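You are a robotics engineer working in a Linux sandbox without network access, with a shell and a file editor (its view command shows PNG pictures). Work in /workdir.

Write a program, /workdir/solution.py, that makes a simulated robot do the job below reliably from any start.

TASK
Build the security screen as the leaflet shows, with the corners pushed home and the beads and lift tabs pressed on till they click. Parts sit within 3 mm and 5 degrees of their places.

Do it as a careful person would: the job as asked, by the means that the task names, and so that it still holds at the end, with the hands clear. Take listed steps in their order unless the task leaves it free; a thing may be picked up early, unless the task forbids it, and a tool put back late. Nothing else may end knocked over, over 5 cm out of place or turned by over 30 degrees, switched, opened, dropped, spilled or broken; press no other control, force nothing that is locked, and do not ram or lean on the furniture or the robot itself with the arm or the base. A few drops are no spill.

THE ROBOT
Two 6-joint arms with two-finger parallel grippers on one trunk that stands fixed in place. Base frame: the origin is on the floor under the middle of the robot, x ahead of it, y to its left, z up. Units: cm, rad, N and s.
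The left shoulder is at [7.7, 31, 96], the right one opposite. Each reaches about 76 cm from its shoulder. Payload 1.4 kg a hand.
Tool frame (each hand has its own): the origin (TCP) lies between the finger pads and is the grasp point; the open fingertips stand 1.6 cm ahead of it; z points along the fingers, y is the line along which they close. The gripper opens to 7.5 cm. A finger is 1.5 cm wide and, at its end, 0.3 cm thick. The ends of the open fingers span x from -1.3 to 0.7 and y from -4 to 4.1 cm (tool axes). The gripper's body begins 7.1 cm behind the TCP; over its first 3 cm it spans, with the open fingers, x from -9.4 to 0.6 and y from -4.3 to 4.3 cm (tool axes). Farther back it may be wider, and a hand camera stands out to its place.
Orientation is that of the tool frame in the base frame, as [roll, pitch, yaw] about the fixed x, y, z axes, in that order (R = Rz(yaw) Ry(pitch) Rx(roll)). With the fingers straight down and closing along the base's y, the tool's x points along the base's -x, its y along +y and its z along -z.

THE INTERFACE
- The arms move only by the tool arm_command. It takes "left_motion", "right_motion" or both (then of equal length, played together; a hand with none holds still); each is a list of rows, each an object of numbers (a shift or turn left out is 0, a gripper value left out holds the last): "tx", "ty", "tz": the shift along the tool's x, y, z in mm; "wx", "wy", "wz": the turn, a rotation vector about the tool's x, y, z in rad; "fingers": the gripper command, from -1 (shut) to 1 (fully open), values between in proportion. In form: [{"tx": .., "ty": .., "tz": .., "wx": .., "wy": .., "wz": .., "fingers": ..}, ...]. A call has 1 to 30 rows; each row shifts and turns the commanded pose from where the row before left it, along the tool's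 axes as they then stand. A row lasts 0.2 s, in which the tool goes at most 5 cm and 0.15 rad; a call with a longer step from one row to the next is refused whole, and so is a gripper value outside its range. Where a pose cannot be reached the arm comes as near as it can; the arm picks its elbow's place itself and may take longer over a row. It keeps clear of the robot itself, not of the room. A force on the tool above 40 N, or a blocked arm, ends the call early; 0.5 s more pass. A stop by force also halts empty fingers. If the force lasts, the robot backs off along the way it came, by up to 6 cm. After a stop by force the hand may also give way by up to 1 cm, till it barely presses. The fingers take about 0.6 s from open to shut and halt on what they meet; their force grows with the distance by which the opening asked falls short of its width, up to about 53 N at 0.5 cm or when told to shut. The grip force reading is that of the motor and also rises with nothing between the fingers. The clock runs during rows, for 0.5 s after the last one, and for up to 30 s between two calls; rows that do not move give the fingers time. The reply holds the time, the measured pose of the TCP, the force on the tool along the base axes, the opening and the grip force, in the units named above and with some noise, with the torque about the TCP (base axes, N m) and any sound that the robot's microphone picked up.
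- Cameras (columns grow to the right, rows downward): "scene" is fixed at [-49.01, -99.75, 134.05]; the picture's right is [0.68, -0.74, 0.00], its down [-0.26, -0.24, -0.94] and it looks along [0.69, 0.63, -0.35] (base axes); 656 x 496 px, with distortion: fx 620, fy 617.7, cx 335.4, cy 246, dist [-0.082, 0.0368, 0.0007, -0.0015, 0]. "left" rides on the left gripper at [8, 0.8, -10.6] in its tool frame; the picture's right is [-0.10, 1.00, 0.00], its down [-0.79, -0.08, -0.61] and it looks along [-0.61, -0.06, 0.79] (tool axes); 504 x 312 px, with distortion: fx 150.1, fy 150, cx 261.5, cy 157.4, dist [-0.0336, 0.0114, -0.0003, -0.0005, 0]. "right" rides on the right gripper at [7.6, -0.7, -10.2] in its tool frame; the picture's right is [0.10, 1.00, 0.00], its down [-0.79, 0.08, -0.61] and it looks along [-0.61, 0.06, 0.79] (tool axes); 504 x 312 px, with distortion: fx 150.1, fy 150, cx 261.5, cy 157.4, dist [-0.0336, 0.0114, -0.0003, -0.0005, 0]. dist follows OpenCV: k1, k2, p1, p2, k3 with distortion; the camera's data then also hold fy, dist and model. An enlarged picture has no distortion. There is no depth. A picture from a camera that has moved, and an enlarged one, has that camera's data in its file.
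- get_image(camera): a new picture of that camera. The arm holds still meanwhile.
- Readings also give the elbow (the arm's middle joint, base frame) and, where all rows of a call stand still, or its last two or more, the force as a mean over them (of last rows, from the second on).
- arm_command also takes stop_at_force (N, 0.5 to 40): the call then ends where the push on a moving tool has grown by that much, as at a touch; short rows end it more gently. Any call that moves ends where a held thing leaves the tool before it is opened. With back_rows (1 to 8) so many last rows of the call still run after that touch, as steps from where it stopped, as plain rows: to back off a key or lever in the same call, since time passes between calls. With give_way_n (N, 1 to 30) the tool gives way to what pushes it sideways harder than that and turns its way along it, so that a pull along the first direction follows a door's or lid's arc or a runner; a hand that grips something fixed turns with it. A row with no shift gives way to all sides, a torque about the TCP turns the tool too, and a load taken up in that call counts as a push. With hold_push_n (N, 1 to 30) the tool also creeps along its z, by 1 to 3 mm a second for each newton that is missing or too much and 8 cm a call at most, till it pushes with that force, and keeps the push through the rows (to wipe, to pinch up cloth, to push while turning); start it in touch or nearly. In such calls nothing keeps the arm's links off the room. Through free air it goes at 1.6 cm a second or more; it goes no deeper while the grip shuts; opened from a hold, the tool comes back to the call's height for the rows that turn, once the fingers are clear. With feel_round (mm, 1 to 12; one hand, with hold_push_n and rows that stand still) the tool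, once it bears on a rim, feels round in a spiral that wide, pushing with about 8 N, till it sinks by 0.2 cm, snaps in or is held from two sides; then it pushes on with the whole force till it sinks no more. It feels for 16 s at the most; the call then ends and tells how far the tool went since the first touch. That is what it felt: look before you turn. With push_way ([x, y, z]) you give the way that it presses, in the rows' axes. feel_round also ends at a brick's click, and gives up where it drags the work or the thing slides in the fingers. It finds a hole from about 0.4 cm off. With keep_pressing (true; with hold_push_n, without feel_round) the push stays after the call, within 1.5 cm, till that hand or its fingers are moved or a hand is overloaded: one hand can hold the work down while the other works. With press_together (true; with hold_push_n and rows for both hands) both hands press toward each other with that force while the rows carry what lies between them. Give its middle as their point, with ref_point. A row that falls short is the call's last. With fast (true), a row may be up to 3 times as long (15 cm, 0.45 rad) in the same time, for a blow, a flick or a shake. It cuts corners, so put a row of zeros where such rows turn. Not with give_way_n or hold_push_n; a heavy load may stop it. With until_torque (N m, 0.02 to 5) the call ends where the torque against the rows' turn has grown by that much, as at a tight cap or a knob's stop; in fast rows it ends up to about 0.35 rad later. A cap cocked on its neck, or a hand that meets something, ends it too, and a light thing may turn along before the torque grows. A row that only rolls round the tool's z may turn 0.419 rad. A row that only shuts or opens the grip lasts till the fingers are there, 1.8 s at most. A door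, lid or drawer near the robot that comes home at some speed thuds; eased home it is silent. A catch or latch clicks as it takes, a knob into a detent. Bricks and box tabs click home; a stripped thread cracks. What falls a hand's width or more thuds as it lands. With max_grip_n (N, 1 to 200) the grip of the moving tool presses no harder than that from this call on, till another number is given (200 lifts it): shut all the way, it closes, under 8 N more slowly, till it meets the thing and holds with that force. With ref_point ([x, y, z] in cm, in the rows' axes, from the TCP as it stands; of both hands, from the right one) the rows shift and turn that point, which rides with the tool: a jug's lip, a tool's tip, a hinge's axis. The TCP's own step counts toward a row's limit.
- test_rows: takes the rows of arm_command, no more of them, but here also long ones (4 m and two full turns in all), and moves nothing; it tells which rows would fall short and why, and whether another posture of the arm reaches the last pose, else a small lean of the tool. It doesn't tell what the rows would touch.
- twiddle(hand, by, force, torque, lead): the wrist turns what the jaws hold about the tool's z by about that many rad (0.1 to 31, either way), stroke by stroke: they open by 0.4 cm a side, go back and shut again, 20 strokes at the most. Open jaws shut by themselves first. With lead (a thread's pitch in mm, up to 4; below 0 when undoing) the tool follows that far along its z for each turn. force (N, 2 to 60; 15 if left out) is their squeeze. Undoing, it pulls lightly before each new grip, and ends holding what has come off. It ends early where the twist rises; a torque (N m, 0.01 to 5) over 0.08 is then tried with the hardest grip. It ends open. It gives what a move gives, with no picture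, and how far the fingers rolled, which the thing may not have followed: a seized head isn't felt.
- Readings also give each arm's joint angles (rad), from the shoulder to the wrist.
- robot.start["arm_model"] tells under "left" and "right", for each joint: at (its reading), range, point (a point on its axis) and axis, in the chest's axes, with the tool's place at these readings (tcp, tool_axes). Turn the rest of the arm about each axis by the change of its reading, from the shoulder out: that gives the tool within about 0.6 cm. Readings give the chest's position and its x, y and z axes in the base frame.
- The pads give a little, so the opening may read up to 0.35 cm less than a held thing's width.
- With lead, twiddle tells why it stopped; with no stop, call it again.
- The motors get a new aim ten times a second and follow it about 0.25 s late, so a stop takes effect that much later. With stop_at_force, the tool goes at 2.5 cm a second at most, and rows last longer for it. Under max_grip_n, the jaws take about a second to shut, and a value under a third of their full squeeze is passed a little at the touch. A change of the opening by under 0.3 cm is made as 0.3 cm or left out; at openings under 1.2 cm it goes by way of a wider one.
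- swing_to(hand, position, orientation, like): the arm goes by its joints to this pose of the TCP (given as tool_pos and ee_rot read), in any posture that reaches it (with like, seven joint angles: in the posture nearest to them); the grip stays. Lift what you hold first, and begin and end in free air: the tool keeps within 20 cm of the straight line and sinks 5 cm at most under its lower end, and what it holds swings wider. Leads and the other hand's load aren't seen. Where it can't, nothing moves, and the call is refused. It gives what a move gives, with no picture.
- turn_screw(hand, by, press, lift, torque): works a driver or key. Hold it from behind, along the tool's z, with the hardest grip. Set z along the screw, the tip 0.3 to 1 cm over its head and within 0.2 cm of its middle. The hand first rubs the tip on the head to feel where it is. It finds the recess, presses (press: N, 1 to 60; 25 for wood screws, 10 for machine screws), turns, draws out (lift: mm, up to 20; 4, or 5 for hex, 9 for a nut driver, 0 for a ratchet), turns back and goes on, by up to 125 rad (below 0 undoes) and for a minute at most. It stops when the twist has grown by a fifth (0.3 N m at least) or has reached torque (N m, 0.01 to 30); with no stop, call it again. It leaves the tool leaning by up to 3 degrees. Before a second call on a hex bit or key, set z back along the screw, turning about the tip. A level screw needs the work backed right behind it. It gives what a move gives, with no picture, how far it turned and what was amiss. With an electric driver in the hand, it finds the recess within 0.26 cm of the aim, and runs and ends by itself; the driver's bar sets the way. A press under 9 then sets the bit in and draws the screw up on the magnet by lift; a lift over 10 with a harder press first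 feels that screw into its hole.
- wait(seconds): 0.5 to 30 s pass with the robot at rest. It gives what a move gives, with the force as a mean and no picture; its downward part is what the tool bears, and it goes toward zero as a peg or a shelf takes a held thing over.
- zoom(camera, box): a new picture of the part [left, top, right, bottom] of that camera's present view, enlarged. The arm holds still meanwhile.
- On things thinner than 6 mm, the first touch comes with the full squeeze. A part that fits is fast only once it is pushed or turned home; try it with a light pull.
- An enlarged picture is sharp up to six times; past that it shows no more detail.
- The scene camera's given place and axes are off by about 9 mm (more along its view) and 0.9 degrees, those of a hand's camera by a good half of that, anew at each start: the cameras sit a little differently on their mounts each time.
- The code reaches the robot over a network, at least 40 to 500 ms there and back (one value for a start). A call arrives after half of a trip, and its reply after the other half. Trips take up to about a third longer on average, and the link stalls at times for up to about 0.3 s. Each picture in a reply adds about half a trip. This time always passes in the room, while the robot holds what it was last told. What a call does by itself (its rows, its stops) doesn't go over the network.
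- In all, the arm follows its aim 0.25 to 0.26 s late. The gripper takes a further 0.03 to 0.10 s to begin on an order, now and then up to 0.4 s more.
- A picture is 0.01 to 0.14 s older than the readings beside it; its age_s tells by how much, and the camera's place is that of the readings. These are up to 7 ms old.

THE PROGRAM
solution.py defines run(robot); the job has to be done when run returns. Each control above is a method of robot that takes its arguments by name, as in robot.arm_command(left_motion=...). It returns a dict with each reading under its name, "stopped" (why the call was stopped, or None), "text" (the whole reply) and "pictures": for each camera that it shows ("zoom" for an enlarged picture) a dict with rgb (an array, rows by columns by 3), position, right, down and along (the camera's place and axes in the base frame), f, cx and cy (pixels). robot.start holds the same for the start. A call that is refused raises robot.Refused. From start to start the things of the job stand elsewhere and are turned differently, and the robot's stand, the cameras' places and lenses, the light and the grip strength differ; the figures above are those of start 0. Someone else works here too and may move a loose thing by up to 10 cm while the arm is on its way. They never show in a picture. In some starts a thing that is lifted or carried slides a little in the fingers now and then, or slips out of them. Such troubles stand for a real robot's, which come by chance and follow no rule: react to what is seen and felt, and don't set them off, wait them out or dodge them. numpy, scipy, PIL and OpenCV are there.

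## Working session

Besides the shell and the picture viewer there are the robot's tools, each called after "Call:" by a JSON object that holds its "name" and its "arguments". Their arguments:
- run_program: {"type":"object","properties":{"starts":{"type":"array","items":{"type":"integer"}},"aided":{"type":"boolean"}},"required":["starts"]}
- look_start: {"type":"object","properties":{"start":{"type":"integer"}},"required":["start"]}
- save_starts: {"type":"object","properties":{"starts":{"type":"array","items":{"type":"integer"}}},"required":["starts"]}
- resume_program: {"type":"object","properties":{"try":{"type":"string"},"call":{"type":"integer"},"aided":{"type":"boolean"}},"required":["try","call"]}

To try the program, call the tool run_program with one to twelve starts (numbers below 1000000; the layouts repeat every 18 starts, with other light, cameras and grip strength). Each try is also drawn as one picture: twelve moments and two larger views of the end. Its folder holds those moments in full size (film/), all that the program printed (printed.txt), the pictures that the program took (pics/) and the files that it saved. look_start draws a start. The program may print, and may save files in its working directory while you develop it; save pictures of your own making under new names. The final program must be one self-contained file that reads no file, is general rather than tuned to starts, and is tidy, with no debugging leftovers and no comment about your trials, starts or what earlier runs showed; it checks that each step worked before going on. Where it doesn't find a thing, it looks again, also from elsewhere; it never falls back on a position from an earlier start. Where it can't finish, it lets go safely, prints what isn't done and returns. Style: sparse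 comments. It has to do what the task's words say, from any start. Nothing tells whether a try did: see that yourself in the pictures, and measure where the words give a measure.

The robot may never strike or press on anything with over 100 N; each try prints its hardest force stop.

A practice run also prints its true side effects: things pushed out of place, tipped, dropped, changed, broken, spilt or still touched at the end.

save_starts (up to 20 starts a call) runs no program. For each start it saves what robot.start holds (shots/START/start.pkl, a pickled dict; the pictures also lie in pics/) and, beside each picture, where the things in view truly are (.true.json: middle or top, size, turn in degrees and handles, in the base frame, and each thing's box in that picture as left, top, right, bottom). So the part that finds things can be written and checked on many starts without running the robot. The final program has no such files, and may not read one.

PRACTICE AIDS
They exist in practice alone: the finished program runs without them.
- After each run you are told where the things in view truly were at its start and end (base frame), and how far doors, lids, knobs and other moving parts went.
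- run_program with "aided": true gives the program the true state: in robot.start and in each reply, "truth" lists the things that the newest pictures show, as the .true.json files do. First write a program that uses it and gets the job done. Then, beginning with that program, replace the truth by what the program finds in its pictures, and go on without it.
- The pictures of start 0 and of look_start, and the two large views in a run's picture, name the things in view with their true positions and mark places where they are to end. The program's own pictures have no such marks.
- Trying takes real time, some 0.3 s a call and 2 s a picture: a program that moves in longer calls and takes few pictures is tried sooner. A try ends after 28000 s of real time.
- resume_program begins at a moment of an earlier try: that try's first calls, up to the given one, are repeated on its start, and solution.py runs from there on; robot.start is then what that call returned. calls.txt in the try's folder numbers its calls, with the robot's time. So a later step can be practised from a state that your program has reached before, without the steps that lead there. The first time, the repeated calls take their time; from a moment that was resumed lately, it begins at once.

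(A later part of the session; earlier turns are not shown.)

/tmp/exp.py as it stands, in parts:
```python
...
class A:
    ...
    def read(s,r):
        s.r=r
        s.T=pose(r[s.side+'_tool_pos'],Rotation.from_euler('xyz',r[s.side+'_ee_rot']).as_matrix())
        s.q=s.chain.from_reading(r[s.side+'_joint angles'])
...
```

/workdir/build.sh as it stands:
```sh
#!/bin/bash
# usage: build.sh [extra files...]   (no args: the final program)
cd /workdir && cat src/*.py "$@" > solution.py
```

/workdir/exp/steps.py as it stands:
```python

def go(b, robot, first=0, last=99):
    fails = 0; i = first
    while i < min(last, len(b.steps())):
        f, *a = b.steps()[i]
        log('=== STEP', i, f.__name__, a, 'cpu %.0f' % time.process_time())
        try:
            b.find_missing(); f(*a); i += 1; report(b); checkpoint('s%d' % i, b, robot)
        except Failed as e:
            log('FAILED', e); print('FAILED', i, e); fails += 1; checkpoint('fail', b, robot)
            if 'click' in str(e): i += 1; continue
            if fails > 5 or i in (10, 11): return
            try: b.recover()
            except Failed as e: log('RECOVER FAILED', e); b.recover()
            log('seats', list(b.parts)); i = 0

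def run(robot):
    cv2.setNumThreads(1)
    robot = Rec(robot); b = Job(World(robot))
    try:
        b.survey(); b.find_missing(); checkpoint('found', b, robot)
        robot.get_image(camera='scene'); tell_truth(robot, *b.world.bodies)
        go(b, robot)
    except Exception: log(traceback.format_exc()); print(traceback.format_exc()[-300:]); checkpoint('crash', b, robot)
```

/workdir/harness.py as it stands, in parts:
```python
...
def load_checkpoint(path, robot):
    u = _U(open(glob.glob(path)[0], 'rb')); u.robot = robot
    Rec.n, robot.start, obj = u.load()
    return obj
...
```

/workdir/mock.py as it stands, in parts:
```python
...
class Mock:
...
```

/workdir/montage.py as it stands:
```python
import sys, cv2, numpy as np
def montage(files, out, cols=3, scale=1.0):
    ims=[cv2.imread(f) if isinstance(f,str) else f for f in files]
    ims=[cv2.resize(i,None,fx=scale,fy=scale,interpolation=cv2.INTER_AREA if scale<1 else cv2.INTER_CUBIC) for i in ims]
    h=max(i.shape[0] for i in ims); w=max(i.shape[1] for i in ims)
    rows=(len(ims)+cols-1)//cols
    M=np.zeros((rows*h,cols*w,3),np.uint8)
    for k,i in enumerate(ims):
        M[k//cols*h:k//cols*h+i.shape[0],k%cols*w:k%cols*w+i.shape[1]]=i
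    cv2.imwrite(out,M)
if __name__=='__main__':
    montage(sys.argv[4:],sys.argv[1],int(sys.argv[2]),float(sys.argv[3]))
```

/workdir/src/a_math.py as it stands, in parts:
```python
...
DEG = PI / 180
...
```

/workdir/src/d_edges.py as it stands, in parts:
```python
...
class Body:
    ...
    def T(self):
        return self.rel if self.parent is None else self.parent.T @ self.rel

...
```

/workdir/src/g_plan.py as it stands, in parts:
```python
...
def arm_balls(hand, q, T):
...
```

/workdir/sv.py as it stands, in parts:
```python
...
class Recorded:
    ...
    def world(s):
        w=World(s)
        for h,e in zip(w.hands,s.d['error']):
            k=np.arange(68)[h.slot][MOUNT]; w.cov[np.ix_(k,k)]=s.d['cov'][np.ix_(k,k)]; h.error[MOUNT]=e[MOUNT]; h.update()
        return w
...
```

```bash
cd /workdir; for s in 38 39 40 41 42 44; do echo == $s; awk '/STEP 0/{exit} /vantage|forget|FAILED/{print} /truth/{n++}' runs/025_start$s/log.txt | cut -c1-150; grep -m1 "STEP 0" runs/025_start$s/log.txt; done; grep -E "STEP|FAILED|reply" runs/025_start40/log.txt | cut -c1-260 | tail -62
```

```text
== 38
[71 80] === STEP 0 lay_rail ['bottom rail'] cpu 18
== 39
[68 81] === STEP 0 lay_rail ['bottom rail'] cpu 17
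== 40
[66 102] vantage right .. []
[70 105] === STEP 0 lay_rail ['bottom rail'] cpu 17
== 41
[72 104] === STEP 0 lay_rail ['bottom rail'] cpu 18
== 42
[67 92] vantage right .. []
[70 96] vantage right .. []
[74 103] === STEP 0 lay_rail ['bottom rail'] cpu 18
== 44
[67 73] vantage right .. []
[71 75] === STEP 0 lay_rail ['bottom rail'] cpu 15
[70 105]   reply: None ['taken']
[70 105] === STEP 0 lay_rail ['bottom rail'] cpu 17
[137 203] === STEP 1 fit_corner ['bottom left corner'] cpu 21
[203 281] === STEP 2 fit_corner ['bottom right corner'] cpu 25
[257 345] === STEP 3 fit_side ['left rail'] cpu 29
[335 441] === STEP 4 fit_side ['right rail'] cpu 34
[360 478] FAILED the short rail is not where it was
[370 497] === STEP 0 lay_rail ['bottom rail'] cpu 39
[370 497] === STEP 1 fit_corner ['bottom left corner'] cpu 39
[370 497] === STEP 2 fit_corner ['bottom right corner'] cpu 39
[370 497] === STEP 3 fit_side ['left rail'] cpu 39
[370 497] === STEP 4 fit_side ['right rail'] cpu 39
[379 514] FAILED the fingers met something at the short rail
[384 517] === STEP 0 lay_rail ['bottom rail'] cpu 40
[384 517] === STEP 1 fit_corner ['bottom left corner'] cpu 40
[384 517] === STEP 2 fit_corner ['bottom right corner'] cpu 40
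[384 517] === STEP 3 fit_side ['left rail'] cpu 40
[384 517] === STEP 4 fit_side ['right rail'] cpu 40
[387 521] FAILED the short rail is not where it was
[396 538] === STEP 0 lay_rail ['bottom rail'] cpu 43
[396 538] === STEP 1 fit_corner ['bottom left corner'] cpu 43
[396 538] === STEP 2 fit_corner ['bottom right corner'] cpu 43
[396 538] === STEP 3 fit_side ['left rail'] cpu 43
[396 538] === STEP 4 fit_side ['right rail'] cpu 43
[487 648] === STEP 5 lay_rail ['top rail'] cpu 49
[510 680] === STEP 6 fit_corner ['top left corner'] cpu 51
[562 742] === STEP 7 fit_corner ['top right corner'] cpu 54
[639 842] === STEP 8 fit_top [] cpu 60
[708 913] === STEP 9 square_up [] cpu 68
[714 921] === STEP 10 lay_mesh [] cpu 68
[791 1040] === STEP 11 seat_mesh [] cpu 73
[814 1066] === STEP 12 square_up [] cpu 74
[879 1150]   reply: None ['right hand out of reach, approached as far as the arm can: row 25 (row 25: the arm would meet the other arm; short by 2.3 cm and 0.052 rad)']
[879 1150] FAILED the right arm was stopped
[887 1156] === STEP 0 lay_rail ['bottom rail'] cpu 88
[887 1156] === STEP 1 fit_corner ['bottom left corner'] cpu 88
[887 1156] === STEP 2 fit_corner ['bottom right corner'] cpu 88
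[887 1156] === STEP 3 fit_side ['left rail'] cpu 88
[887 1156] === STEP 4 fit_side ['right rail'] cpu 88
[887 1156] === STEP 5 lay_rail ['top rail'] cpu 88
[887 1156] === STEP 6 fit_corner ['top left corner'] cpu 88
[887 1156] === STEP 7 fit_corner ['top right corner'] cpu 88
[887 1156] === STEP 8 fit_top [] cpu 88
[887 1156] === STEP 9 square_up [] cpu 88
[904 1179]   reply: None ['right hand out of reach, approached as far as the arm can: row 1 (row 1: the arm would meet the other arm; short by 2.2 cm and 0.052 rad)']
[904 1179] FAILED the right arm was stopped
[912 1184] === STEP 0 lay_rail ['bottom rail'] cpu 90
[912 1184] === STEP 1 fit_corner ['bottom left corner'] cpu 90
[912 1184] === STEP 2 fit_corner ['bottom right corner'] cpu 90
[912 1184] === STEP 3 fit_side ['left rail'] cpu 90
[912 1184] === STEP 4 fit_side ['right rail'] cpu 90
[912 1184] === STEP 5 lay_rail ['top rail'] cpu 90
[912 1184] === STEP 6 fit_corner ['top left corner'] cpu 90
[912 1184] === STEP 7 fit_corner ['top right corner'] cpu 90
[912 1184] === STEP 8 fit_top [] cpu 90
[912 1184] === STEP 9 square_up [] cpu 90
[1023 1291] === STEP 10 lay_mesh [] cpu 102
[1023 1291] === STEP 11 seat_mesh [] cpu 102
[1023 1291] === STEP 12 square_up [] cpu 102
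[1077 1342] === STEP 13 clip_on ['left bead'] cpu 108
[1131 1420]   reply: None ['heard: snap']
[1161 1457] FAILED no grip brings the short bead to its place
```

```bash
cd /workdir && ls -l --time-style=full-iso solution.py runs/025_start*/log.txt | cut -c30-; awk '/STEP 13/{p=1} p' runs/025_start40/log.txt | cut -c1-200 | tail -62
```

```text
61 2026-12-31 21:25:39.826301974 +0000 runs/025_start38/log.txt
22 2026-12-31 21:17:20.718280923 +0000 runs/025_start39/log.txt
25 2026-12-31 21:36:07.474328447 +0000 runs/025_start40/log.txt
71 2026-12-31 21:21:48.538292219 +0000 runs/025_start41/log.txt
91 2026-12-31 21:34:10.958323533 +0000 runs/025_start42/log.txt
21 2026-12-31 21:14:02.518272563 +0000 runs/025_start44/log.txt
24 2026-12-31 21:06:47.910392191 +0000 solution.py
[1082 1361]    fit left [-0.01 -0.01 -0.01  0.01 -0.05 -0.03]
[1082 1361]    agree short bead 0.77 28
[1082 1361] forget <brown bead [ 42.8 -27.1]>
[1084 1365]    settle [-0.08  0.06 -0.2   0.36  0.1  -0.15] push [-0.46 -0.24  1.17]
[1089 1371]    settle [-0.16  0.06 -0.14  0.12 -0.15 -0.09] push [-0.47 -0.02 -0.01]
[1092 1373]    fit left [ 0.02 -0.   -0.01 -0.05  0.04  0.04]
[1096 1381]    fit left [-0.02 -0.03  0.05 -0.11 -0.1   0.27]
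[1096 1381]    agree short bead 0.64 23
[1101 1388]    settle [-0.08 -0.07 -0.    0.03 -0.14  0.08] push [-0.13  0.37  0.96]
[1103 1388]    fit left [-0.02 -0.01  0.02 -0.03  0.02  0.12]
[1103 1388]    agree short bead 0.62 23
[1108 1395]    settle [-0.11  0.04 -0.03 -0.23  0.04 -0.  ] push [0.05 0.05 0.37]
[1110 1395]    fit left [ 0.    0.   -0.01  0.01 -0.01  0.02]
[1110 1395]    agree short bead 0.65 25
[1114 1401]    settle [-0.02 -0.   -0.02  0.05 -0.17 -0.17] push [-0.49  0.15 -1.25]
[1116 1401]    fit left [-0.    0.01  0.01  0.03  0.    0.  ]
[1116 1401]    agree short bead 0.53 25
[1116 1401]    fit left [-0.    0.    0.01  0.02 -0.    0.01] short bead [-0.06  0.07  0.44  1.96 -1.    0.4 ]
[1116 1401]    agree short bead 0.67 26
[1116 1401]    fit left [-0.    0.    0.01  0.01 -0.    0.01] short bead [ 0.02 -0.21  0.2  -6.13  0.84  0.19]
[1116 1401]    agree short bead 0.67 26
[1120 1406]    fit left [-0.07 -0.05 -0.07 -0.02  0.16 -0.06] short bead [ 0.2  -0.03  0.    0.   -0.   -0.91]
[1120 1406]    agree short bead 0.50 23
[1120 1406]    fit left [-0.   -0.   -0.02 -0.03  0.02  0.01] short bead [-0.29  0.    0.    0.    0.    0.03]
[1120 1406]    agree short bead 0.60 25
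[1120 1406]    fit left [ 0.    0.   -0.01 -0.02  0.02  0.  ] short bead [-0.   -0.34  0.    0.    0.   -4.09]
[1120 1406]    agree short bead 0.60 25
[1120 1406] touch left [39.08 42.62 75.65] [..10]
[1122 1409]    fit left [ 0.02  0.03  0.03 -0.11 -0.07  0.13]
[1126 1414]    settle [ 0.05  0.08  0.03  0.02 -0.18  0.15] push [-0.48  0.33 -1.51]
[1127 1415]    press 2.0 off [ 0.47  0.03  0.18  0.05 -1.08  0.39] push [-0.59  0.26 -3.  ] w 0.24
[1128 1416]    press 6.0 off [ 0.52  0.03  0.2   0.08 -1.21  0.35] push [-0.69  0.33 -6.93] w 0.24
[1129 1418]    press 10.0 off [ 0.55  0.05  0.23 -0.1  -1.29  0.32] push [ -0.71   0.34 -10.6 ] w 0.24
[1130 1419]    press 14.0 off [ 0.62 -0.01  0.22 -0.15 -1.3   0.17] push [ -0.71   0.48 -14.56] w 0.24
[1131 1420]   reply: None ['heard: snap']
[1131 1420]    press 18.0 off [ 0.74 -0.    0.18 -0.3  -1.6   0.02] push [ -0.79   0.5  -17.86] w 0.24
[1132 1421]    press 22.0 off [ 0.8   0.06  0.18 -0.15 -1.7   0.01] push [ -0.94   0.51 -21.64] w 0.24
[1133 1422]    press 26.0 off [ 0.9   0.01  0.22 -0.32 -1.76 -0.05] push [ -0.96   0.5  -25.47] w 0.24
[1134 1424]    press 0.5 off [0.02 0.11 0.   0.12 0.07 0.17] push [ 0.13 -0.1  -0.69] w 0.24
[1135 1425] touch left [45.07 42.5  75.65] [..10]
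[1137 1427]    fit left [ 0.13  0.14  0.08  0.11 -0.21  0.07]
[1139 1430]    settle [-0.07 -0.   -0.01 -0.1   0.08 -0.05] push [-0.07  0.06 -1.62]
[1140 1431]    press 2.0 off [ 0.07  0.16  0.16 -0.14 -0.28 -0.11] push [-0.17  0.12 -2.72] w 0.24
[1141 1432]    press 6.0 off [ 0.07  0.15  0.18 -0.15 -0.34 -0.08] push [-0.08  0.16 -6.56] w 0.24
[1142 1433]    press 10.0 off [ 0.11  0.12  0.19 -0.04 -0.3  -0.02] push [ -0.07   0.12 -10.16] w 0.24
[1143 1434]    press 14.0 off [ 0.12  0.13  0.22 -0.08 -0.31  0.01] push [ -0.04   0.06 -14.14] w 0.24
[1144 1435]    press 18.0 off [ 0.13  0.13  0.23 -0.04 -0.24  0.04] push [ -0.     0.06 -17.84] w 0.24
[1145 1436]    press 22.0 off [ 0.15  0.14  0.28  0.01 -0.34  0.07] push [  0.02   0.11 -21.73] w 0.24
[1146 1438]    press 26.0 off [ 0.18  0.16  0.3  -0.03 -0.3   0.11] push [ -0.     0.13 -25.7 ] w 0.24
[1147 1440]    press 0.5 off [-0.04  0.09  0.1   0.08  0.24 -0.06] push [ 0.31 -0.06 -1.13] w 0.24
[1148 1441] touch left [33.05 42.7  75.65] [..10]
[1150 1443]    fit left [-0.1  -0.17 -0.02 -0.06  0.3  -0.22]
[1152 1446]    settle [-0.03  0.07 -0.02  0.03 -0.04  0.06] push [-0.31  0.44 -2.15]
[1153 1447]    press 2.0 off [ 0.19 -0.09  0.15 -0.36 -0.48 -0.18] push [-0.31  0.44 -3.13] w 0.24
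[1154 1448]    press 6.0 off [ 0.29 -0.15  0.18 -0.37 -0.57 -0.29] push [-0.37  0.52 -7.39] w 0.24
[1155 1450]    press 10.0 off [ 0.3  -0.18  0.15 -0.58 -0.58 -0.28] push [ -0.43   0.61 -10.75] w 0.24
[1156 1451]    press 14.0 off [ 0.38 -0.27  0.18 -0.67 -0.62 -0.3 ] push [ -0.43   0.78 -14.49] w 0.24
[1157 1452]    press 18.0 off [ 0.35 -0.16  0.18 -0.79 -0.77 -0.1 ] push [ -0.47   0.88 -18.34] w 0.24
[1158 1453]    press 22.0 off [ 0.34 -0.21  0.2  -0.76 -0.77 -0.01] push [ -0.59   0.98 -22.15] w 0.24
[1159 1454]    press 26.0 off [ 0.29 -0.29  0.18 -0.89 -0.77 -0.15] push [ -0.6    1.05 -25.93] w 0.24
[1160 1456]    press 0.5 off [ 0.09 -0.04  0.01  0.19 -0.1   0.06] push [-0.05 -0.12 -0.79] w 0.24
[1161 1457] FAILED no grip brings the short bead to its place
```

```bash
cd /workdir && awk '/STEP 10/{p=1} /STEP 12/{exit} p' runs/025_start40/log.txt | grep -vE "joint|truth (scr|sho|pla|stu)|agree" | cut -c1-230 | head -70; grep -E "view gaps|push_in" runs/025_start40/log.txt | tail -22
```

```text
[714 921] === STEP 10 lay_mesh [] cpu 68
[714 921]    mesh plan [-4. -1. 48.] slope 33.0 low 2.5792226728860257
[718 934]    fit right [-0.21  0.14 -0.1   0.93  0.02  0.25]
[724 942]    settle [ 0.18  0.01  0.1   0.02 -0.27  0.01] push [-2.24  0.17  3.18]
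[727 952] vantage left ..
[730 956]    fit left [ 0.06 -0.07 -0.02 -0.24 -0.19 -0.01] corner [-0.07  0.07  0.    0.    0.    0.07] short rail [-0.08  0.06  0.   -0.   -0.    0.17] mesh [ 0.05 -0.23 -0.56  0.3   2.32 -2.26]
[730 956]    fit left [ 0.    0.   -0.   -0.03 -0.04  0.02]
[730 956]    mesh miss [-1.9   0.07  2.66 -0.26] edge z [77.94 76.9  91.22]
[730 956]    truth security mesh panel [38.6, 31.3, 84.3] 90.0 37 | mine [38.9  31.63 84.4 ] -90.2 35.8
[731 959]    settle [ 0.13 -0.12 -0.11 -0.    0.03 -0.03] push [-0.51 -0.25  1.06]
[733 959]    fit left [ 0.    0.   -0.   -0.02 -0.03  0.02] mesh [-0.08  0.01 -0.05 -0.4  -0.1   0.46]
[733 959]    mesh miss [-0.97  0.02  4.26 -0.32] edge z [77.02 77.03 91.72]
[733 959]    truth security mesh panel [38.7, 32.7, 84.4] 90.0 39 | mine [38.97 32.89 84.45] -90.1 38.3
[737 965]    settle [-0.08  0.1   0.04  0.03 -0.03 -0.13] push [0.27 0.43 0.92]
[739 965]    fit left [ 0.   -0.   -0.01  0.   -0.02 -0.  ] mesh [ 0.12 -0.09 -0.05  0.    0.2  -0.27]
[739 965]    mesh miss [-0.68 -0.09  4.54 -0.22] edge z [76.08 76.03 90.74]
[739 965]    truth security mesh panel [38.7, 32.9, 83.4] 89.0 39 | mine [38.99 33.17 83.47] -90.8 38.3
[741 969]    settle [-0.01 -0.04  0.    0.18  0.04 -0.07] push [1.29 1.11 0.54]
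[743 969]    fit left [ 0.   -0.01 -0.01  0.   -0.02 -0.  ] mesh [-0.02  0.08  0.06 -0.21 -0.57  0.29]
[743 969]    mesh miss [-0.54  0.01  4.7  -0.18] edge z [74.95 75.1  89.76]
[743 969]    truth security mesh panel [38.6, 33.0, 82.4] 90.0 39 | mine [38.91 33.32 82.47] -90.8 38.4
[746 974]    settle [-0.01  0.04  0.1   0.31 -0.26 -0.06] push [-0.52 -0.53  0.39]
[748 974]    fit left [-0.   -0.01 -0.01  0.02 -0.03  0.01] corner [-0.05  0.09  0.    0.   -0.   -0.18] short rail [ 0.03  0.11  0.   -0.   -0.   -0.25] corner [ 0.03  0.11  0.   -0.   -0.   -0.02] mesh [-0.03 -0.05  0.07 -0.34 -
[748 974]    mesh miss [-0.47 -0.    4.84 -0.23] edge z [74.39 74.77 89.36]
[748 974]    truth security mesh panel [38.7, 33.3, 82.0] 89.0 39 | mine [38.94 33.51 82.05] -90.8 38.6
[748 974]    mesh plan [-4. -1. 48.] slope 39.0 low 2.5792226728860257
[754 985]    fit left [-0.   -0.01 -0.03 -0.01 -0.05  0.04] corner [ 0.14 -0.01  0.   -0.   -0.   -0.26] short rail [ 0.14  0.01  0.   -0.    0.   -0.09] corner [ 0.11  0.01  0.   -0.   -0.   -0.14] mesh [-0.33  0.55  0.19  1.96 -
[754 985]    fit left [-0.01 -0.   -0.02 -0.01 -0.03  0.02] mesh [ 0.03 -0.27  0.08  0.82  0.73 -0.11]
[754 985]    mesh miss [ 0.17 -0.2   0.4   0.81] edge z [74.84 74.86 76.61]
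[754 985]    truth security mesh panel [38.3, 31.1, 75.5] 86.0 6 | mine [38.55 31.56 75.83] -94.2 4.3
[757 990]    settle [ 0.07  0.05  0.06  0.01  0.15 -0.12] push [-0.8  -1.56  1.25]
[759 990]    fit left [-0.01 -0.   -0.02  0.01 -0.05  0.04] mesh [ 0.19 -0.01  0.06  0.37  0.44  1.56]
[759 990]    mesh miss [ 0.14 -0.03  0.34  0.31] edge z [75.04 74.92 76.6 ]
[759 990]    truth security mesh panel [38.7, 31.0, 75.5] 88.0 6 | mine [38.75 31.55 75.89] -92.6 3.9
[762 995]    settle [ 0.08 -0.14 -0.11 -0.17 -0.09 -0.27] push [-0.86 -2.76  1.16]
[764 995]    fit left [-0.   -0.   -0.01 -0.   -0.03  0.03] mesh [ 0.03  0.09 -0.08 -0.04 -0.18  1.06]
[764 995]    mesh miss [0.2  0.14 0.4  0.06] edge z [74.93 74.87 76.53]
[764 995]    truth security mesh panel [38.9, 31.1, 75.4] 89.0 6 | mine [38.77 31.64 75.81] -91.6 4.0
[767 999]    settle [-0.07  0.03 -0.11 -0.1   0.24  0.17] push [-0.12 -1.27  0.44]
[767 999] touch left [39.06 42.01 75.8 ] [<mesh [38.8 31.6]>]
[769 1003]    fit left [ 0.07  0.16  0.08 -0.08  0.13 -0.01] corner [-0.11 -0.06  0.    0.   -0.    0.03] corner [-0.09 -0.05  0.    0.    0.   -0.06] studded rail [-0.1  -0.06  0.    0.    0.   -0.16] mesh [-0.22  0.25 -0.01  0.0
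[773 1009]    settle [-0.01 -0.08  0.01  0.01  0.19  0.01] push [-0.   -0.21 -0.26]
[786 1023]    bear [39.15 42.1  74.57] push [ 0.1   0.   -3.41]
[791 1040]    truth security mesh panel [38.9, 31.1, 74.4] 88.0 0 | mine [38.55 31.89 74.35] -91.3 0.0
[791 1040] === STEP 11 seat_mesh [] cpu 73
[791 1040] vantage left ..
[794 1042]    fit left [-0.08 -0.04  0.04  0.21  0.13 -0.13] corner [ 0.17 -0.17  0.   -0.    0.    0.12] corner [-0.01 -0.13  0.   -0.   -0.    0.44] corner [ 0.13 -0.04  0.   -0.   -0.    0.48] studded rail [ 0.11 -0.13  0.   -0
[794 1042]    fit left [ 0.01 -0.03  0.    0.02 -0.02  0.01] mesh [ 0.03 -0.1   0.04  0.8   0.26 -0.25]
[794 1042]    mesh miss [ 0.15  0.03  0.37 -0.1 ] edge z [73.94 74.23 74.71]
[794 1042]    truth security mesh panel [38.9, 31.1, 74.4] 88.0 0 | mine [38.88 31.41 74.5 ] -91.2 1.8
[794 1042]    overhang [0. 0. 0.]
[794 1042] touch left [38.88 31.41 75.8 ] [<mesh [38.9 31.4]>] 6.00
[796 1046]    fit left [-0.1  -0.06 -0.01  0.08  0.25 -0.03] mesh [ 0.06 -0.1  -0.05  0.75  0.62 -0.51]
[800 1051]    settle [-0.06 -0.02 -0.09  0.06 -0.16 -0.03] push [ 0.23 -0.26 -0.34]
[807 1059]    bear [39.03 31.36 75.27] push [ 0.06 -0.21 -2.94]
[813 1065]    bear [38.95 31.4  74.56] push [ 0.13 -0.22 -3.7 ]
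[814 1066]    truth security mesh panel [38.9, 31.1, 74.4] 88.0 0 | mine [39.11 31.27 74.35] -90.3 0.0
[370 497]    view gaps [0.01 0.02 0.01]  []
[384 517]    view gaps [0.01 0.02 0.01]  []
[396 538]    view gaps [0.01 0.02 0.01]  []
[645 847]    view gaps [ 0.01 -0.01  0.02  0.    3.43  0.    3.45 -0.  ] skew -0.31 [np.float64(0.14), np.float64(0.15)]
[645 847] push_in top rail
[714 921]    view gaps [ 0.01 -0.01  0.01  0.01 -0.03  0.09 -0.04 -0.02] skew -0.11 [np.float64(-0.02), np.float64(-0.0)]
[820 1069]    view gaps [ 1.61  0.15  0.07  0.2  -0.03  0.88 -0.07  0.06] skew 0.02 [np.float64(0.0), np.float64(0.01)]
[820 1069] push_in left rail
[869 1124]    view gaps [ 0.01  0.27  0.77  0.3  -0.03  0.04 -0.02  0.65] skew -0.16 [np.float64(0.0), np.float64(0.03)]
[869 1124] push_in right rail
[887 1156]    view gaps [ 0.02  0.27  0.76  0.29 -0.05  0.03 -0.01  0.62] skew -0.17 [np.float64(0.01), np.float64(-0.0)]
[893 1162]    view gaps [ 0.02  0.28  0.75  0.3  -0.05  0.02 -0.01  0.61] skew -0.17 [np.float64(0.01), np.float64(-0.0)]
[893 1162] push_in right rail
[912 1184]    view gaps [ 0.02  0.26  0.71  0.27 -0.05  0.01 -0.02  0.57] skew -0.17 [np.float64(0.01), np.float64(0.01)]
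[918 1189]    view gaps [ 0.02  0.27  0.71  0.27 -0.04  0.02 -0.01  0.57] skew -0.17 [np.float64(0.01), np.float64(0.01)]
[918 1189] push_in right rail
[974 1241]    view gaps [ 0.02  0.31  0.01  0.37 -0.    0.03 -0.06 -0.  ] skew -0.03 [np.float64(0.01), np.float64(-0.01)]
[974 1241] push_in bottom rail
[1023 1291]    view gaps [ 0.08  0.09 -0.01  0.02 -0.02  0.02 -0.05  0.  ] skew -0.03 [np.float64(0.0), np.float64(0.03)]
[1029 1296]    view gaps [ 0.11  0.08 -0.    0.02 -0.    0.03 -0.04 -0.  ] skew -0.03 [np.float64(0.0), np.float64(0.01)]
[1029 1296] push_in left rail
[1077 1342]    view gaps [-0.02  0.02 -0.04  0.    0.    0.01 -0.05 -0.04] skew -0.07 [np.float64(0.01), np.float64(-0.0)]
```

```bash
cd /workdir && grep -E "^\[(714|791|814) " runs/025_start40/log.txt | grep truth | cut -c1-130; ls runs/025_start40/ov | awk '$0>"0748" && $0<"0821"' | tr '\n' ' '; cd runs/025_start40/ov; python3 ../../../montage.py /workdir/v/a.jpg 3 0.55 0748_l_1.jpg 0754_l_1.jpg 0764_l_1.jpg 0769_l_0.jpg 0794_l_1.jpg 0820_l_0.jpg
```

```text
[714 921]    truth studded bottom rail [29.8, 31.1, 74.9] -91.0 0 | mine [29.96 31.26 74.95] -91.2 0.0
[714 921]    truth screen corner stake [31.1, 42.5, 74.7] -90.0 0 | mine [31.3  42.57 74.7 ] -90.4 0.0
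[714 921]    truth screen corner stake [30.7, 19.8, 74.7] -1.0 0 | mine [30.81 19.91 74.7 ] -1.6 0.0
[714 921]    truth short screen rail [38.9, 43.6, 74.7] 180.0 0 | mine [39.09 43.59 74.7 ] 179.3 0.0
[714 921]    truth short screen rail [38.5, 18.6, 74.7] 0.0 0 | mine [38.58 18.69 74.7 ] -0.8 0.0
[714 921]    truth plain top rail [47.6, 30.9, 74.7] 89.0 0 | mine [47.68 30.95 74.7 ] 88.8 0.0
[714 921]    truth screen corner stake [46.7, 42.4, 74.7] 179.0 0 | mine [46.82 42.37 74.7 ] 178.3 0.0
[714 921]    truth screen corner stake [46.3, 19.6, 74.7] 90.0 0 | mine [46.36 19.68 74.7 ] 89.0 0.0
[791 1040]    truth studded bottom rail [29.6, 31.1, 74.9] -91.0 0 | mine [29.83 31.32 74.95] -91.9 0.0
[791 1040]    truth screen corner stake [31.0, 43.9, 74.7] -93.0 0 | mine [31.32 42.69 74.7 ] -90.2 0.0
[791 1040]    truth screen corner stake [30.5, 19.7, 74.7] 0.0 0 | mine [30.58 20.02 74.7 ] -1.5 0.0
[791 1040]    truth short screen rail [39.1, 44.7, 74.7] 178.0 0 | mine [39.18 43.74 74.7 ] 179.4 0.0
[791 1040]    truth short screen rail [38.5, 18.6, 74.7] 0.0 0 | mine [38.39 18.81 74.7 ] -0.8 0.0
[791 1040]    truth plain top rail [47.7, 31.1, 74.7] 89.0 0 | mine [47.69 31.13 74.7 ] 88.2 0.0
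[791 1040]    truth screen corner stake [46.9, 43.3, 74.7] 178.0 0 | mine [46.96 42.54 74.7 ] 178.0 0.0
[791 1040]    truth screen corner stake [46.3, 19.7, 74.7] 89.0 0 | mine [46.23 19.81 74.7 ] 88.8 0.0
[791 1040]    truth security mesh panel [38.9, 31.1, 74.4] 88.0 0 | mine [38.55 31.89 74.35] -91.3 0.0
[814 1066]    truth studded bottom rail [29.6, 31.1, 74.9] -91.0 0 | mine [29.99 31.21 74.95] -91.4 0.0
[814 1066]    truth screen corner stake [31.0, 43.9, 74.7] -93.0 0 | mine [31.36 42.57 74.7 ] -89.8 0.0
[814 1066]    truth screen corner stake [30.5, 19.7, 74.7] 0.0 0 | mine [30.78 19.84 74.7 ] -1.5 0.0
[814 1066]    truth short screen rail [39.1, 44.7, 74.7] 178.0 0 | mine [39.17 43.67 74.7 ] 179.7 0.0
[814 1066]    truth short screen rail [38.5, 18.6, 74.7] 0.0 0 | mine [38.54 18.67 74.7 ] -0.4 0.0
[814 1066]    truth plain top rail [47.7, 31.1, 74.7] 89.0 0 | mine [47.75 31.1  74.7 ] 88.5 0.0
[814 1066]    truth screen corner stake [46.9, 43.3, 74.7] 178.0 0 | mine [46.94 42.51 74.7 ] 178.3 0.0
[814 1066]    truth screen corner stake [46.3, 19.7, 74.7] 89.0 0 | mine [46.37 19.73 74.7 ] 89.3 0.0
[814 1066]    truth security mesh panel [38.9, 31.1, 74.4] 88.0 0 | mine [39.11 31.27 74.35] -90.3 0.0
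0748_l_0.jpg 0748_l_1.jpg 0754_l_0.jpg 0754_l_1.jpg 0759_l_0.jpg 0759_l_1.jpg 0764_l_0.jpg 0764_l_1.jpg 0769_l_0.jpg 0794_l_0.jpg 0794_l_1.jpg 0796_l_0.jpg 0820_l_0.jpg 0820_l_1.jpg 0820_l_2.jpg 0820_l_3.jpg 0820_l_4.jpg 
```

View /workdir/v/a.jpg

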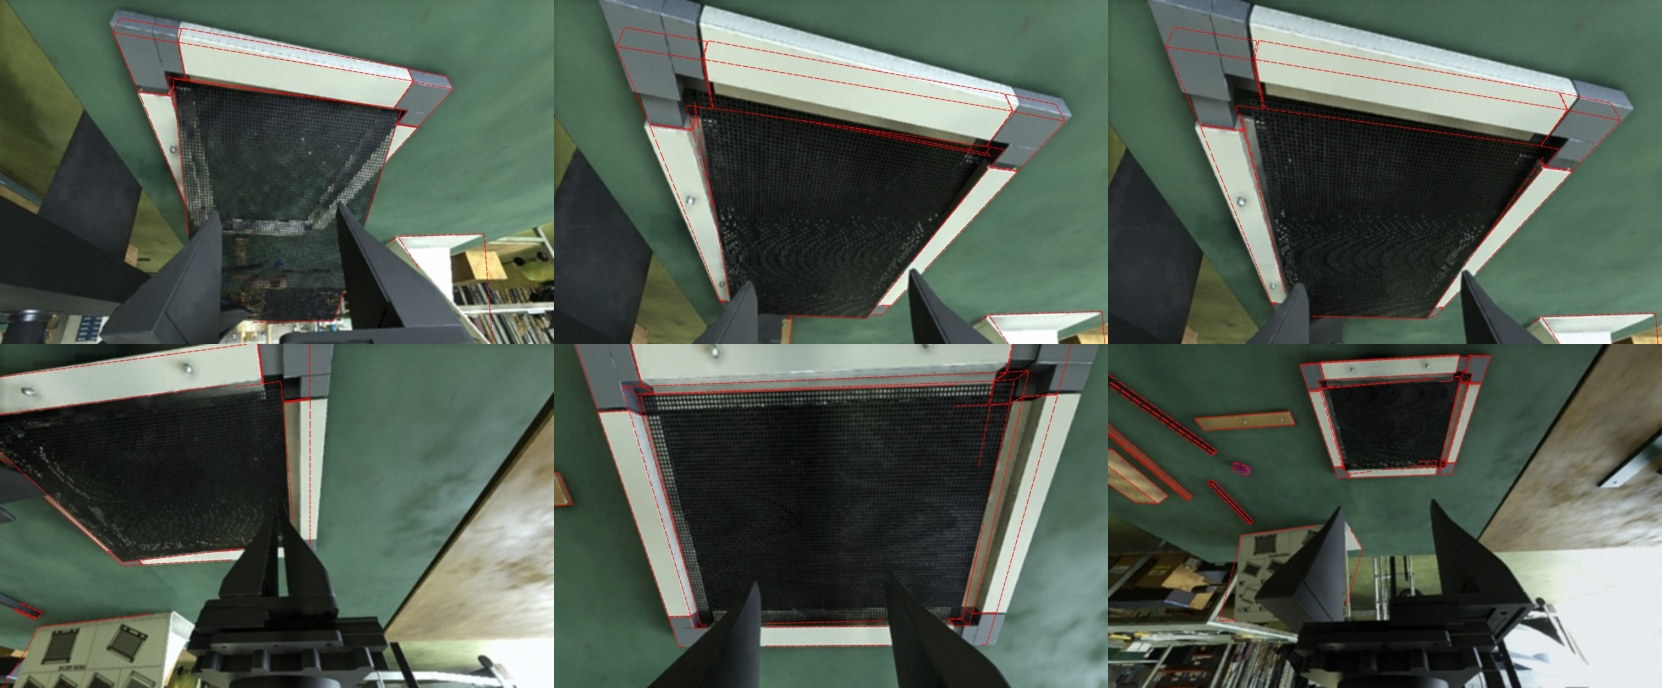

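```bash
cd /workdir && for s in 38 42; do awk '/STEP 10/{p=1} /STEP 12/{exit} p' runs/025_start$s/log.txt | grep -E "mesh miss|mesh plan|truth sec|bear|truth short|overhang|STEP" | cut -c1-120 | head -34; done; grep -E "view gaps|push_in" runs/025_start42/log.txt | tail -5 | cut -c1-100;  ls runs/025_start38/ov | grep _1 | tail -18 | tr '\n' ' '
```

```text
[658 553] === STEP 10 lay_mesh [] cpu 60
[658 553]    mesh plan [-4. -1. 56.] slope 33.0 low 2.5792226728860257
[673 579]    mesh miss [-1.93  0.64  2.84  0.78] edge z [78.67 78.14 92.73]
[673 579]    truth security mesh panel [38.7, 32.3, 85.4] 92.0 36 | mine [38.72 32.64 85.65] -88.9 37.2
[676 581]    mesh miss [-0.88  0.09  3.96  0.15] edge z [77.34 77.2  91.68]
[676 581]    truth security mesh panel [39.3, 33.4, 84.4] 91.0 37 | mine [39.29 33.73 84.55] -88.7 37.4
[682 585]    mesh miss [-0.61 -0.13  4.19 -0.03] edge z [76.12 76.24 90.52]
[682 585]    truth security mesh panel [39.5, 33.7, 83.3] 91.0 37 | mine [39.49 33.97 83.43] -88.9 37.2
[686 588]    mesh miss [-0.25 -0.07  4.67 -0.  ] edge z [74.62 75.14 89.41]
[686 588]    truth security mesh panel [39.5, 33.8, 82.3] 91.0 37 | mine [39.43 34.38 82.22] -88.8 37.9
[690 590]    mesh miss [-0.24 -0.2   4.72 -0.08] edge z [74.54 74.55 89.12]
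[690 590]    truth security mesh panel [39.6, 33.8, 82.0] 91.0 37 | mine [39.55 34.41 81.91] -89.0 38.0
[690 590]    mesh plan [-4. -1. 56.] slope 39.0 low 2.5792226728860257
[696 600]    mesh miss [0.4  0.01 0.38 0.52] edge z [75.35 75.31 76.36]
[696 600]    truth security mesh panel [39.2, 34.4, 74.9] 88.0 4 | mine [39.19 32.55 75.94] -90.1 2.5
[698 600]    mesh miss [ 0.47 -0.    0.46  0.58] edge z [75.38 75.35 76.37]
[698 600]    truth security mesh panel [39.2, 34.4, 74.9] 88.0 4 | mine [39.18 32.66 75.97] -90.4 2.4
[700 600]    mesh miss [0.42 0.02 0.42 0.55] edge z [75.43 75.37 76.35]
[700 600]    truth security mesh panel [39.2, 34.4, 74.9] 88.0 4 | mine [39.18 32.62 75.97] -90.3 2.3
[720 623]    bear [39.62 43.13 75.09] push [-0.02  0.3  -3.4 ]
[724 634]    truth short screen rail [39.4, 46.8, 74.7] 178.0 0 | mine [39.25 44.56 74.7 ] -178.8 0.0
[724 634]    truth short screen rail [39.7, 19.7, 74.7] 1.0 0 | mine [39.69 19.78 74.7 ] 1.0 0.0
[724 634]    truth security mesh panel [39.2, 34.4, 74.9] 88.0 4 | mine [39.01 33.61 74.35] -90.6 0.0
[724 634] === STEP 11 seat_mesh [] cpu 66
[727 636]    mesh miss [ 1.91 -0.11  1.88  0.17] edge z [76.57 75.71 75.74]
[727 636]    truth security mesh panel [39.2, 34.4, 74.9] 88.0 4 | mine [39.4  33.98 76.04] -89.3 3.1
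[727 636]    overhang [-0.21 -2.3   2.41]
[740 648]    bear [39.58 34.02 75.12] push [ 0.26 -0.06 -4.09]
[743 654]    bear [39.4  31.63 75.09] push [-0.59 -1.24 -4.25]
[746 656]    bear [39.39 31.66 75.12] push [-0.35 -1.08 -4.53]
[749 659]    bear [39.21 31.87 75.13] push [-1.22 -0.68 -3.54]
[752 661]    bear [39.29 31.73 75.13] push [-1.19 -0.9  -4.01]
[755 664]    bear [38.9  31.73 75.14] push [-1.62 -0.6  -4.08]
[758 667]    bear [38.98 31.6  75.12] push [-0.76 -0.92 -3.93]
[758 835] === STEP 10 lay_mesh [] cpu 67
[758 835]    mesh plan [-1. -1. 16.] slope 18.0 low 2.5792226728860257
[775 872]    mesh miss [-1.66  0.6   0.04  0.45] edge z [77.02 76.28 85.47]
[775 872]    truth security mesh panel [38.2, 20.5, 81.2] 92.0 22 | mine [37.94 20.69 81.15] -88.0 22.0
[779 876]    mesh miss [-0.84 -0.15  1.04 -0.13] edge z [77.19 77.13 86.4 ]
[779 876]    truth security mesh panel [38.8, 21.5, 81.9] 92.0 23 | mine [38.57 21.61 81.87] -88.5 23.0
[784 880]    mesh miss [-0.67  0.04  1.23 -0.02] edge z [76.05 76.14 85.39]
[784 880]    truth security mesh panel [38.6, 21.6, 80.8] 92.0 23 | mine [38.41 21.79 80.83] -88.3 23.1
[790 886]    mesh miss [-0.46  0.17  1.53  0.01] edge z [74.62 74.65 84.18]
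[790 886]    truth security mesh panel [38.5, 21.7, 79.7] 92.0 24 | mine [38.32 22.04 79.5 ] -88.1 23.7
[793 888]    mesh miss [-0.38 -0.02  1.6  -0.05] edge z [74.62 74.75 84.23]
[793 888]    truth security mesh panel [38.7, 21.7, 79.7] 92.0 24 | mine [38.43 22.12 79.55] -88.5 23.8
[793 888]    mesh plan [-1. -1. 16.] slope 24.0 low 2.5792226728860257
[799 896]    mesh miss [-0.44 -0.11 -0.4  -0.13] edge z [74.51 74.46 76.32]
[799 896]    truth security mesh panel [38.8, 21.1, 75.5] 92.0 5 | mine [38.54 21.07 75.5 ] -88.5 4.4
[804 900]    mesh miss [-0.35 -0.13 -0.33 -0.1 ] edge z [74.62 74.56 76.17]
[804 900]    truth security mesh panel [38.8, 21.4, 75.4] 92.0 5 | mine [38.54 21.15 75.48] -88.7 3.8
[809 904]    mesh miss [-0.17 -0.3  -0.11  0.06] edge z [74.93 74.65 75.93]
[809 904]    truth security mesh panel [38.7, 21.7, 75.4] 92.0 5 | mine [38.52 21.49 75.46] -89.5 2.9
[830 928]    bear [38.74 32.01 74.76] push [ 0.73  1.14 -3.89]
[835 945]    truth short screen rail [38.3, 34.3, 74.7] -178.0 0 | mine [38.08 34.1  74.7 ] -178.5 0.0
[835 945]    truth short screen rail [39.0, 8.7, 74.7] 3.0 0 | mine [38.67  9.28 74.7 ] 1.5 0.0
[835 945]    truth security mesh panel [38.5, 21.3, 74.4] 92.0 0 | mine [38.52 21.74 74.35] -89.4 0.0
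[835 945] === STEP 11 seat_mesh [] cpu 72
[838 950]    mesh miss [-0.16  0.01 -0.1   0.03] edge z [73.7  75.26 74.78]
[838 950]    truth security mesh panel [38.5, 21.3, 74.4] 92.0 0 | mine [38.39 21.34 74.73] -88.4 5.4
[838 950]    overhang [0. 0. 0.]
[859 973]    bear [38.42 21.37 74.55] push [ 0.12 -0.26 -3.28]
[860 975]    truth short screen rail [38.3, 34.3, 74.7] -178.0 0 | mine [38.05 33.88 74.7 ] -178.2 0.0
[860 975]    truth short screen rail [39.0, 8.7, 74.7] 3.0 0 | mine [38.8   9.04 74.7 ] 1.8 0.0
[860 975]    truth security mesh panel [38.5, 21.3, 74.4] 92.0 0 | mine [38.45 21.49 74.35] -88.2 0.0
[1131 1211]    view gaps [-0.08 -0.1   0.01 -0.01 -0.   -0.01 -0.05 -0.04] skew 0.09 [np.float64(0.0
[1137 1215]    view gaps [-0.07 -0.1   0.01 -0.01 -0.01 -0.01 -0.05 -0.04] skew 0.08 [np.float64(0.0
[1143 1219]    view gaps [-0.07 -0.1   0.01 -0.02 -0.   -0.01 -0.05 -0.04] skew 0.09 [np.float64(0.0
[1149 1223]    view gaps [-0.07 -0.1   0.01 -0.01 -0.01 -0.   -0.05 -0.04] skew 0.09 [np.float64(0.0
[1155 1227]    view gaps [-0.07 -0.1   0.02 -0.01 -0.01 -0.01 -0.05 -0.04] skew 0.09 [np.float64(0.0
0646_r_1.jpg 0652_l_1.jpg 0658_l_1.jpg 0661_r_1.jpg 0673_l_1.jpg 0676_l_1.jpg 0682_l_1.jpg 0686_l_1.jpg 0690_l_1.jpg 0696_l_1.jpg 0698_l_1.jpg 0700_l_1.jpg 0727_l_1.jpg 0765_l_1.jpg 0802_l_1.jpg 0844_l_1.jpg 0884_l_1.jpg 0921_l_1.jpg 
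```

```bash
cd /workdir && cat > tools/ck.py <<'E'
exec(open('/workdir/mock.py').read())
def load(run,ck):
    "Job from a checkpoint, on the mock robot"
    class R: pass
    r=R(); b=load_checkpoint(f'/workdir/runs/{run}/ck/{ck}*',r); m=Mock(r.start); b.world.robot=m
    for h in b.world.hands: h.robot=m; m.T[h.side]=h.command=h.read; m.w[h.side]=h.width
    return b
E
ls runs/025_start40/ck | tr '\n' ' '; cat > /tmp/a.py <<'E'
exec(open('/workdir/tools/ck.py').read())
for ck in ('0879','0904'):
    b=load('025_start40',ck); w=b.world
    A,B=[arm_balls(h,h.true_q[None],h.T[None])[0] for h in w.hands]
    D=cdist(A[:,:3],B[:,:3])-A[:,3:]-B[:,3]
    for k in np.argsort(D.ravel())[:4]: i,j=np.unravel_index(k,D.shape); print(i,j,D[i,j],A[i],B[j])
    print([(h.q/DEG,h.T[:3,3]) for h in w.hands])
E
python3 /tmp/a.py; ls runs/025_start40/film runs/025_start40/pics | head -30; ls runs/025_start40/pics | grep -E "^0?87[6-9]|^0?88"
```

```text
0069_found.pkl 0137_s1.pkl 0203_s2.pkl 0257_s3.pkl 0335_s4.pkl 0360_fail.pkl 0370_s1.pkl 0370_s2.pkl 0370_s3.pkl 0370_s4.pkl 0379_fail.pkl 0384_s1.pkl 0384_s2.pkl 0384_s3.pkl 0384_s4.pkl 0387_fail.pkl 0396_s1.pkl 0396_s2.pkl 0396_s3.pkl 0396_s4.pkl 0487_s5.pkl 0510_s6.pkl 0562_s7.pkl 0639_s8.pkl 0708_s9.pkl 0714_s10.pkl 0791_s11.pkl 0814_s12.pkl 0879_fail.pkl 0887_s1.pkl 0887_s2.pkl 0887_s3.pkl 0887_s4.pkl 0887_s5.pkl 0887_s6.pkl 0887_s7.pkl 0887_s8.pkl 0887_s9.pkl 0904_fail.pkl 0912_s1.pkl 0912_s2.pkl 0912_s3.pkl 0912_s4.pkl 0912_s5.pkl 0912_s6.pkl 0912_s7.pkl 0912_s8.pkl 0912_s9.pkl 1023_s10.pkl 1023_s11.pkl 1023_s12.pkl 1077_s13.pkl 1161_fail.pkl 6 13 4.644210713066602 [ 29.69  21.17 110.55   4.8 ] [ 26.89  11.01 114.74   1.9 ]
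5 13 4.83910297944894 [ 26.15  22.49 113.9    4.8 ] [ 26.89  11.01 114.74   1.9 ]
6 12 5.798821434303568 [ 29.69  21.17 110.55   4.8 ] [ 29.54   9.39 114.73   1.9 ]
6 16 6.094822654207677 [ 29.69  21.17 110.55   4.8 ] [ 25.8    9.24 113.02   1.9 ]
[(array([-20.63,  36.9 , 108.29,  29.28,  -3.23, -20.63]), array([38.4 , 17.24, 76.27])), (array([59.7 , 10.43, 87.72, 40.11, -1.07,  4.3 ]), array([ 28.85,   8.35, 103.05]))]
6 13 4.475668432796038 [ 29.65  21.19 110.59   4.8 ] [ 26.71  11.26 114.8    1.9 ]
5 13 4.594813395318669 [ 26.11  22.51 113.93   4.8 ] [ 26.71  11.26 114.8    1.9 ]
6 12 5.566936076336388 [ 29.65  21.19 110.59   4.8 ] [ 29.37   9.67 114.79   1.9 ]
6 16 5.9197868962795095 [ 29.65  21.19 110.59   4.8 ] [ 25.63   9.49 113.08   1.9 ]
[(array([-20.63,  36.78, 108.4 ,  29.39,  -3.11, -20.4 ]), array([38.33, 17.24, 76.25])), (array([59.99, 10.6 , 87.32, 40.11, -1.19,  4.3 ]), array([ 28.7 ,   8.64, 103.11]))]
runs/025_start40/film:
00_0s.png
01_55s.png
02_102s.png
03_170s.png
04_237s.png
05_363s.png
06_505s.png
07_729s.png
08_855s.png
09_1056s.png
10_1234s.png
11_1457s.png

runs/025_start40/pics:
000_left.json
000_left.png
000_right.json
000_right.png
000_scene.json
000_scene.png
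002_zoom.json
002_zoom.png
003_zoom.json
003_zoom.png
005_zoom.json
005_zoom.png
008_zoom.json
008_zoom.png
012_zoom.json
088_zoom.json
088_zoom.png
877_zoom.json
877_zoom.png
878_zoom.json
878_zoom.png
883_zoom.json
883_zoom.png
885_zoom.json
885_zoom.png
886_zoom.json
886_zoom.png
887_zoom.json
887_zoom.png
888_zoom.json
888_zoom.png
889_zoom.json
889_zoom.png
```

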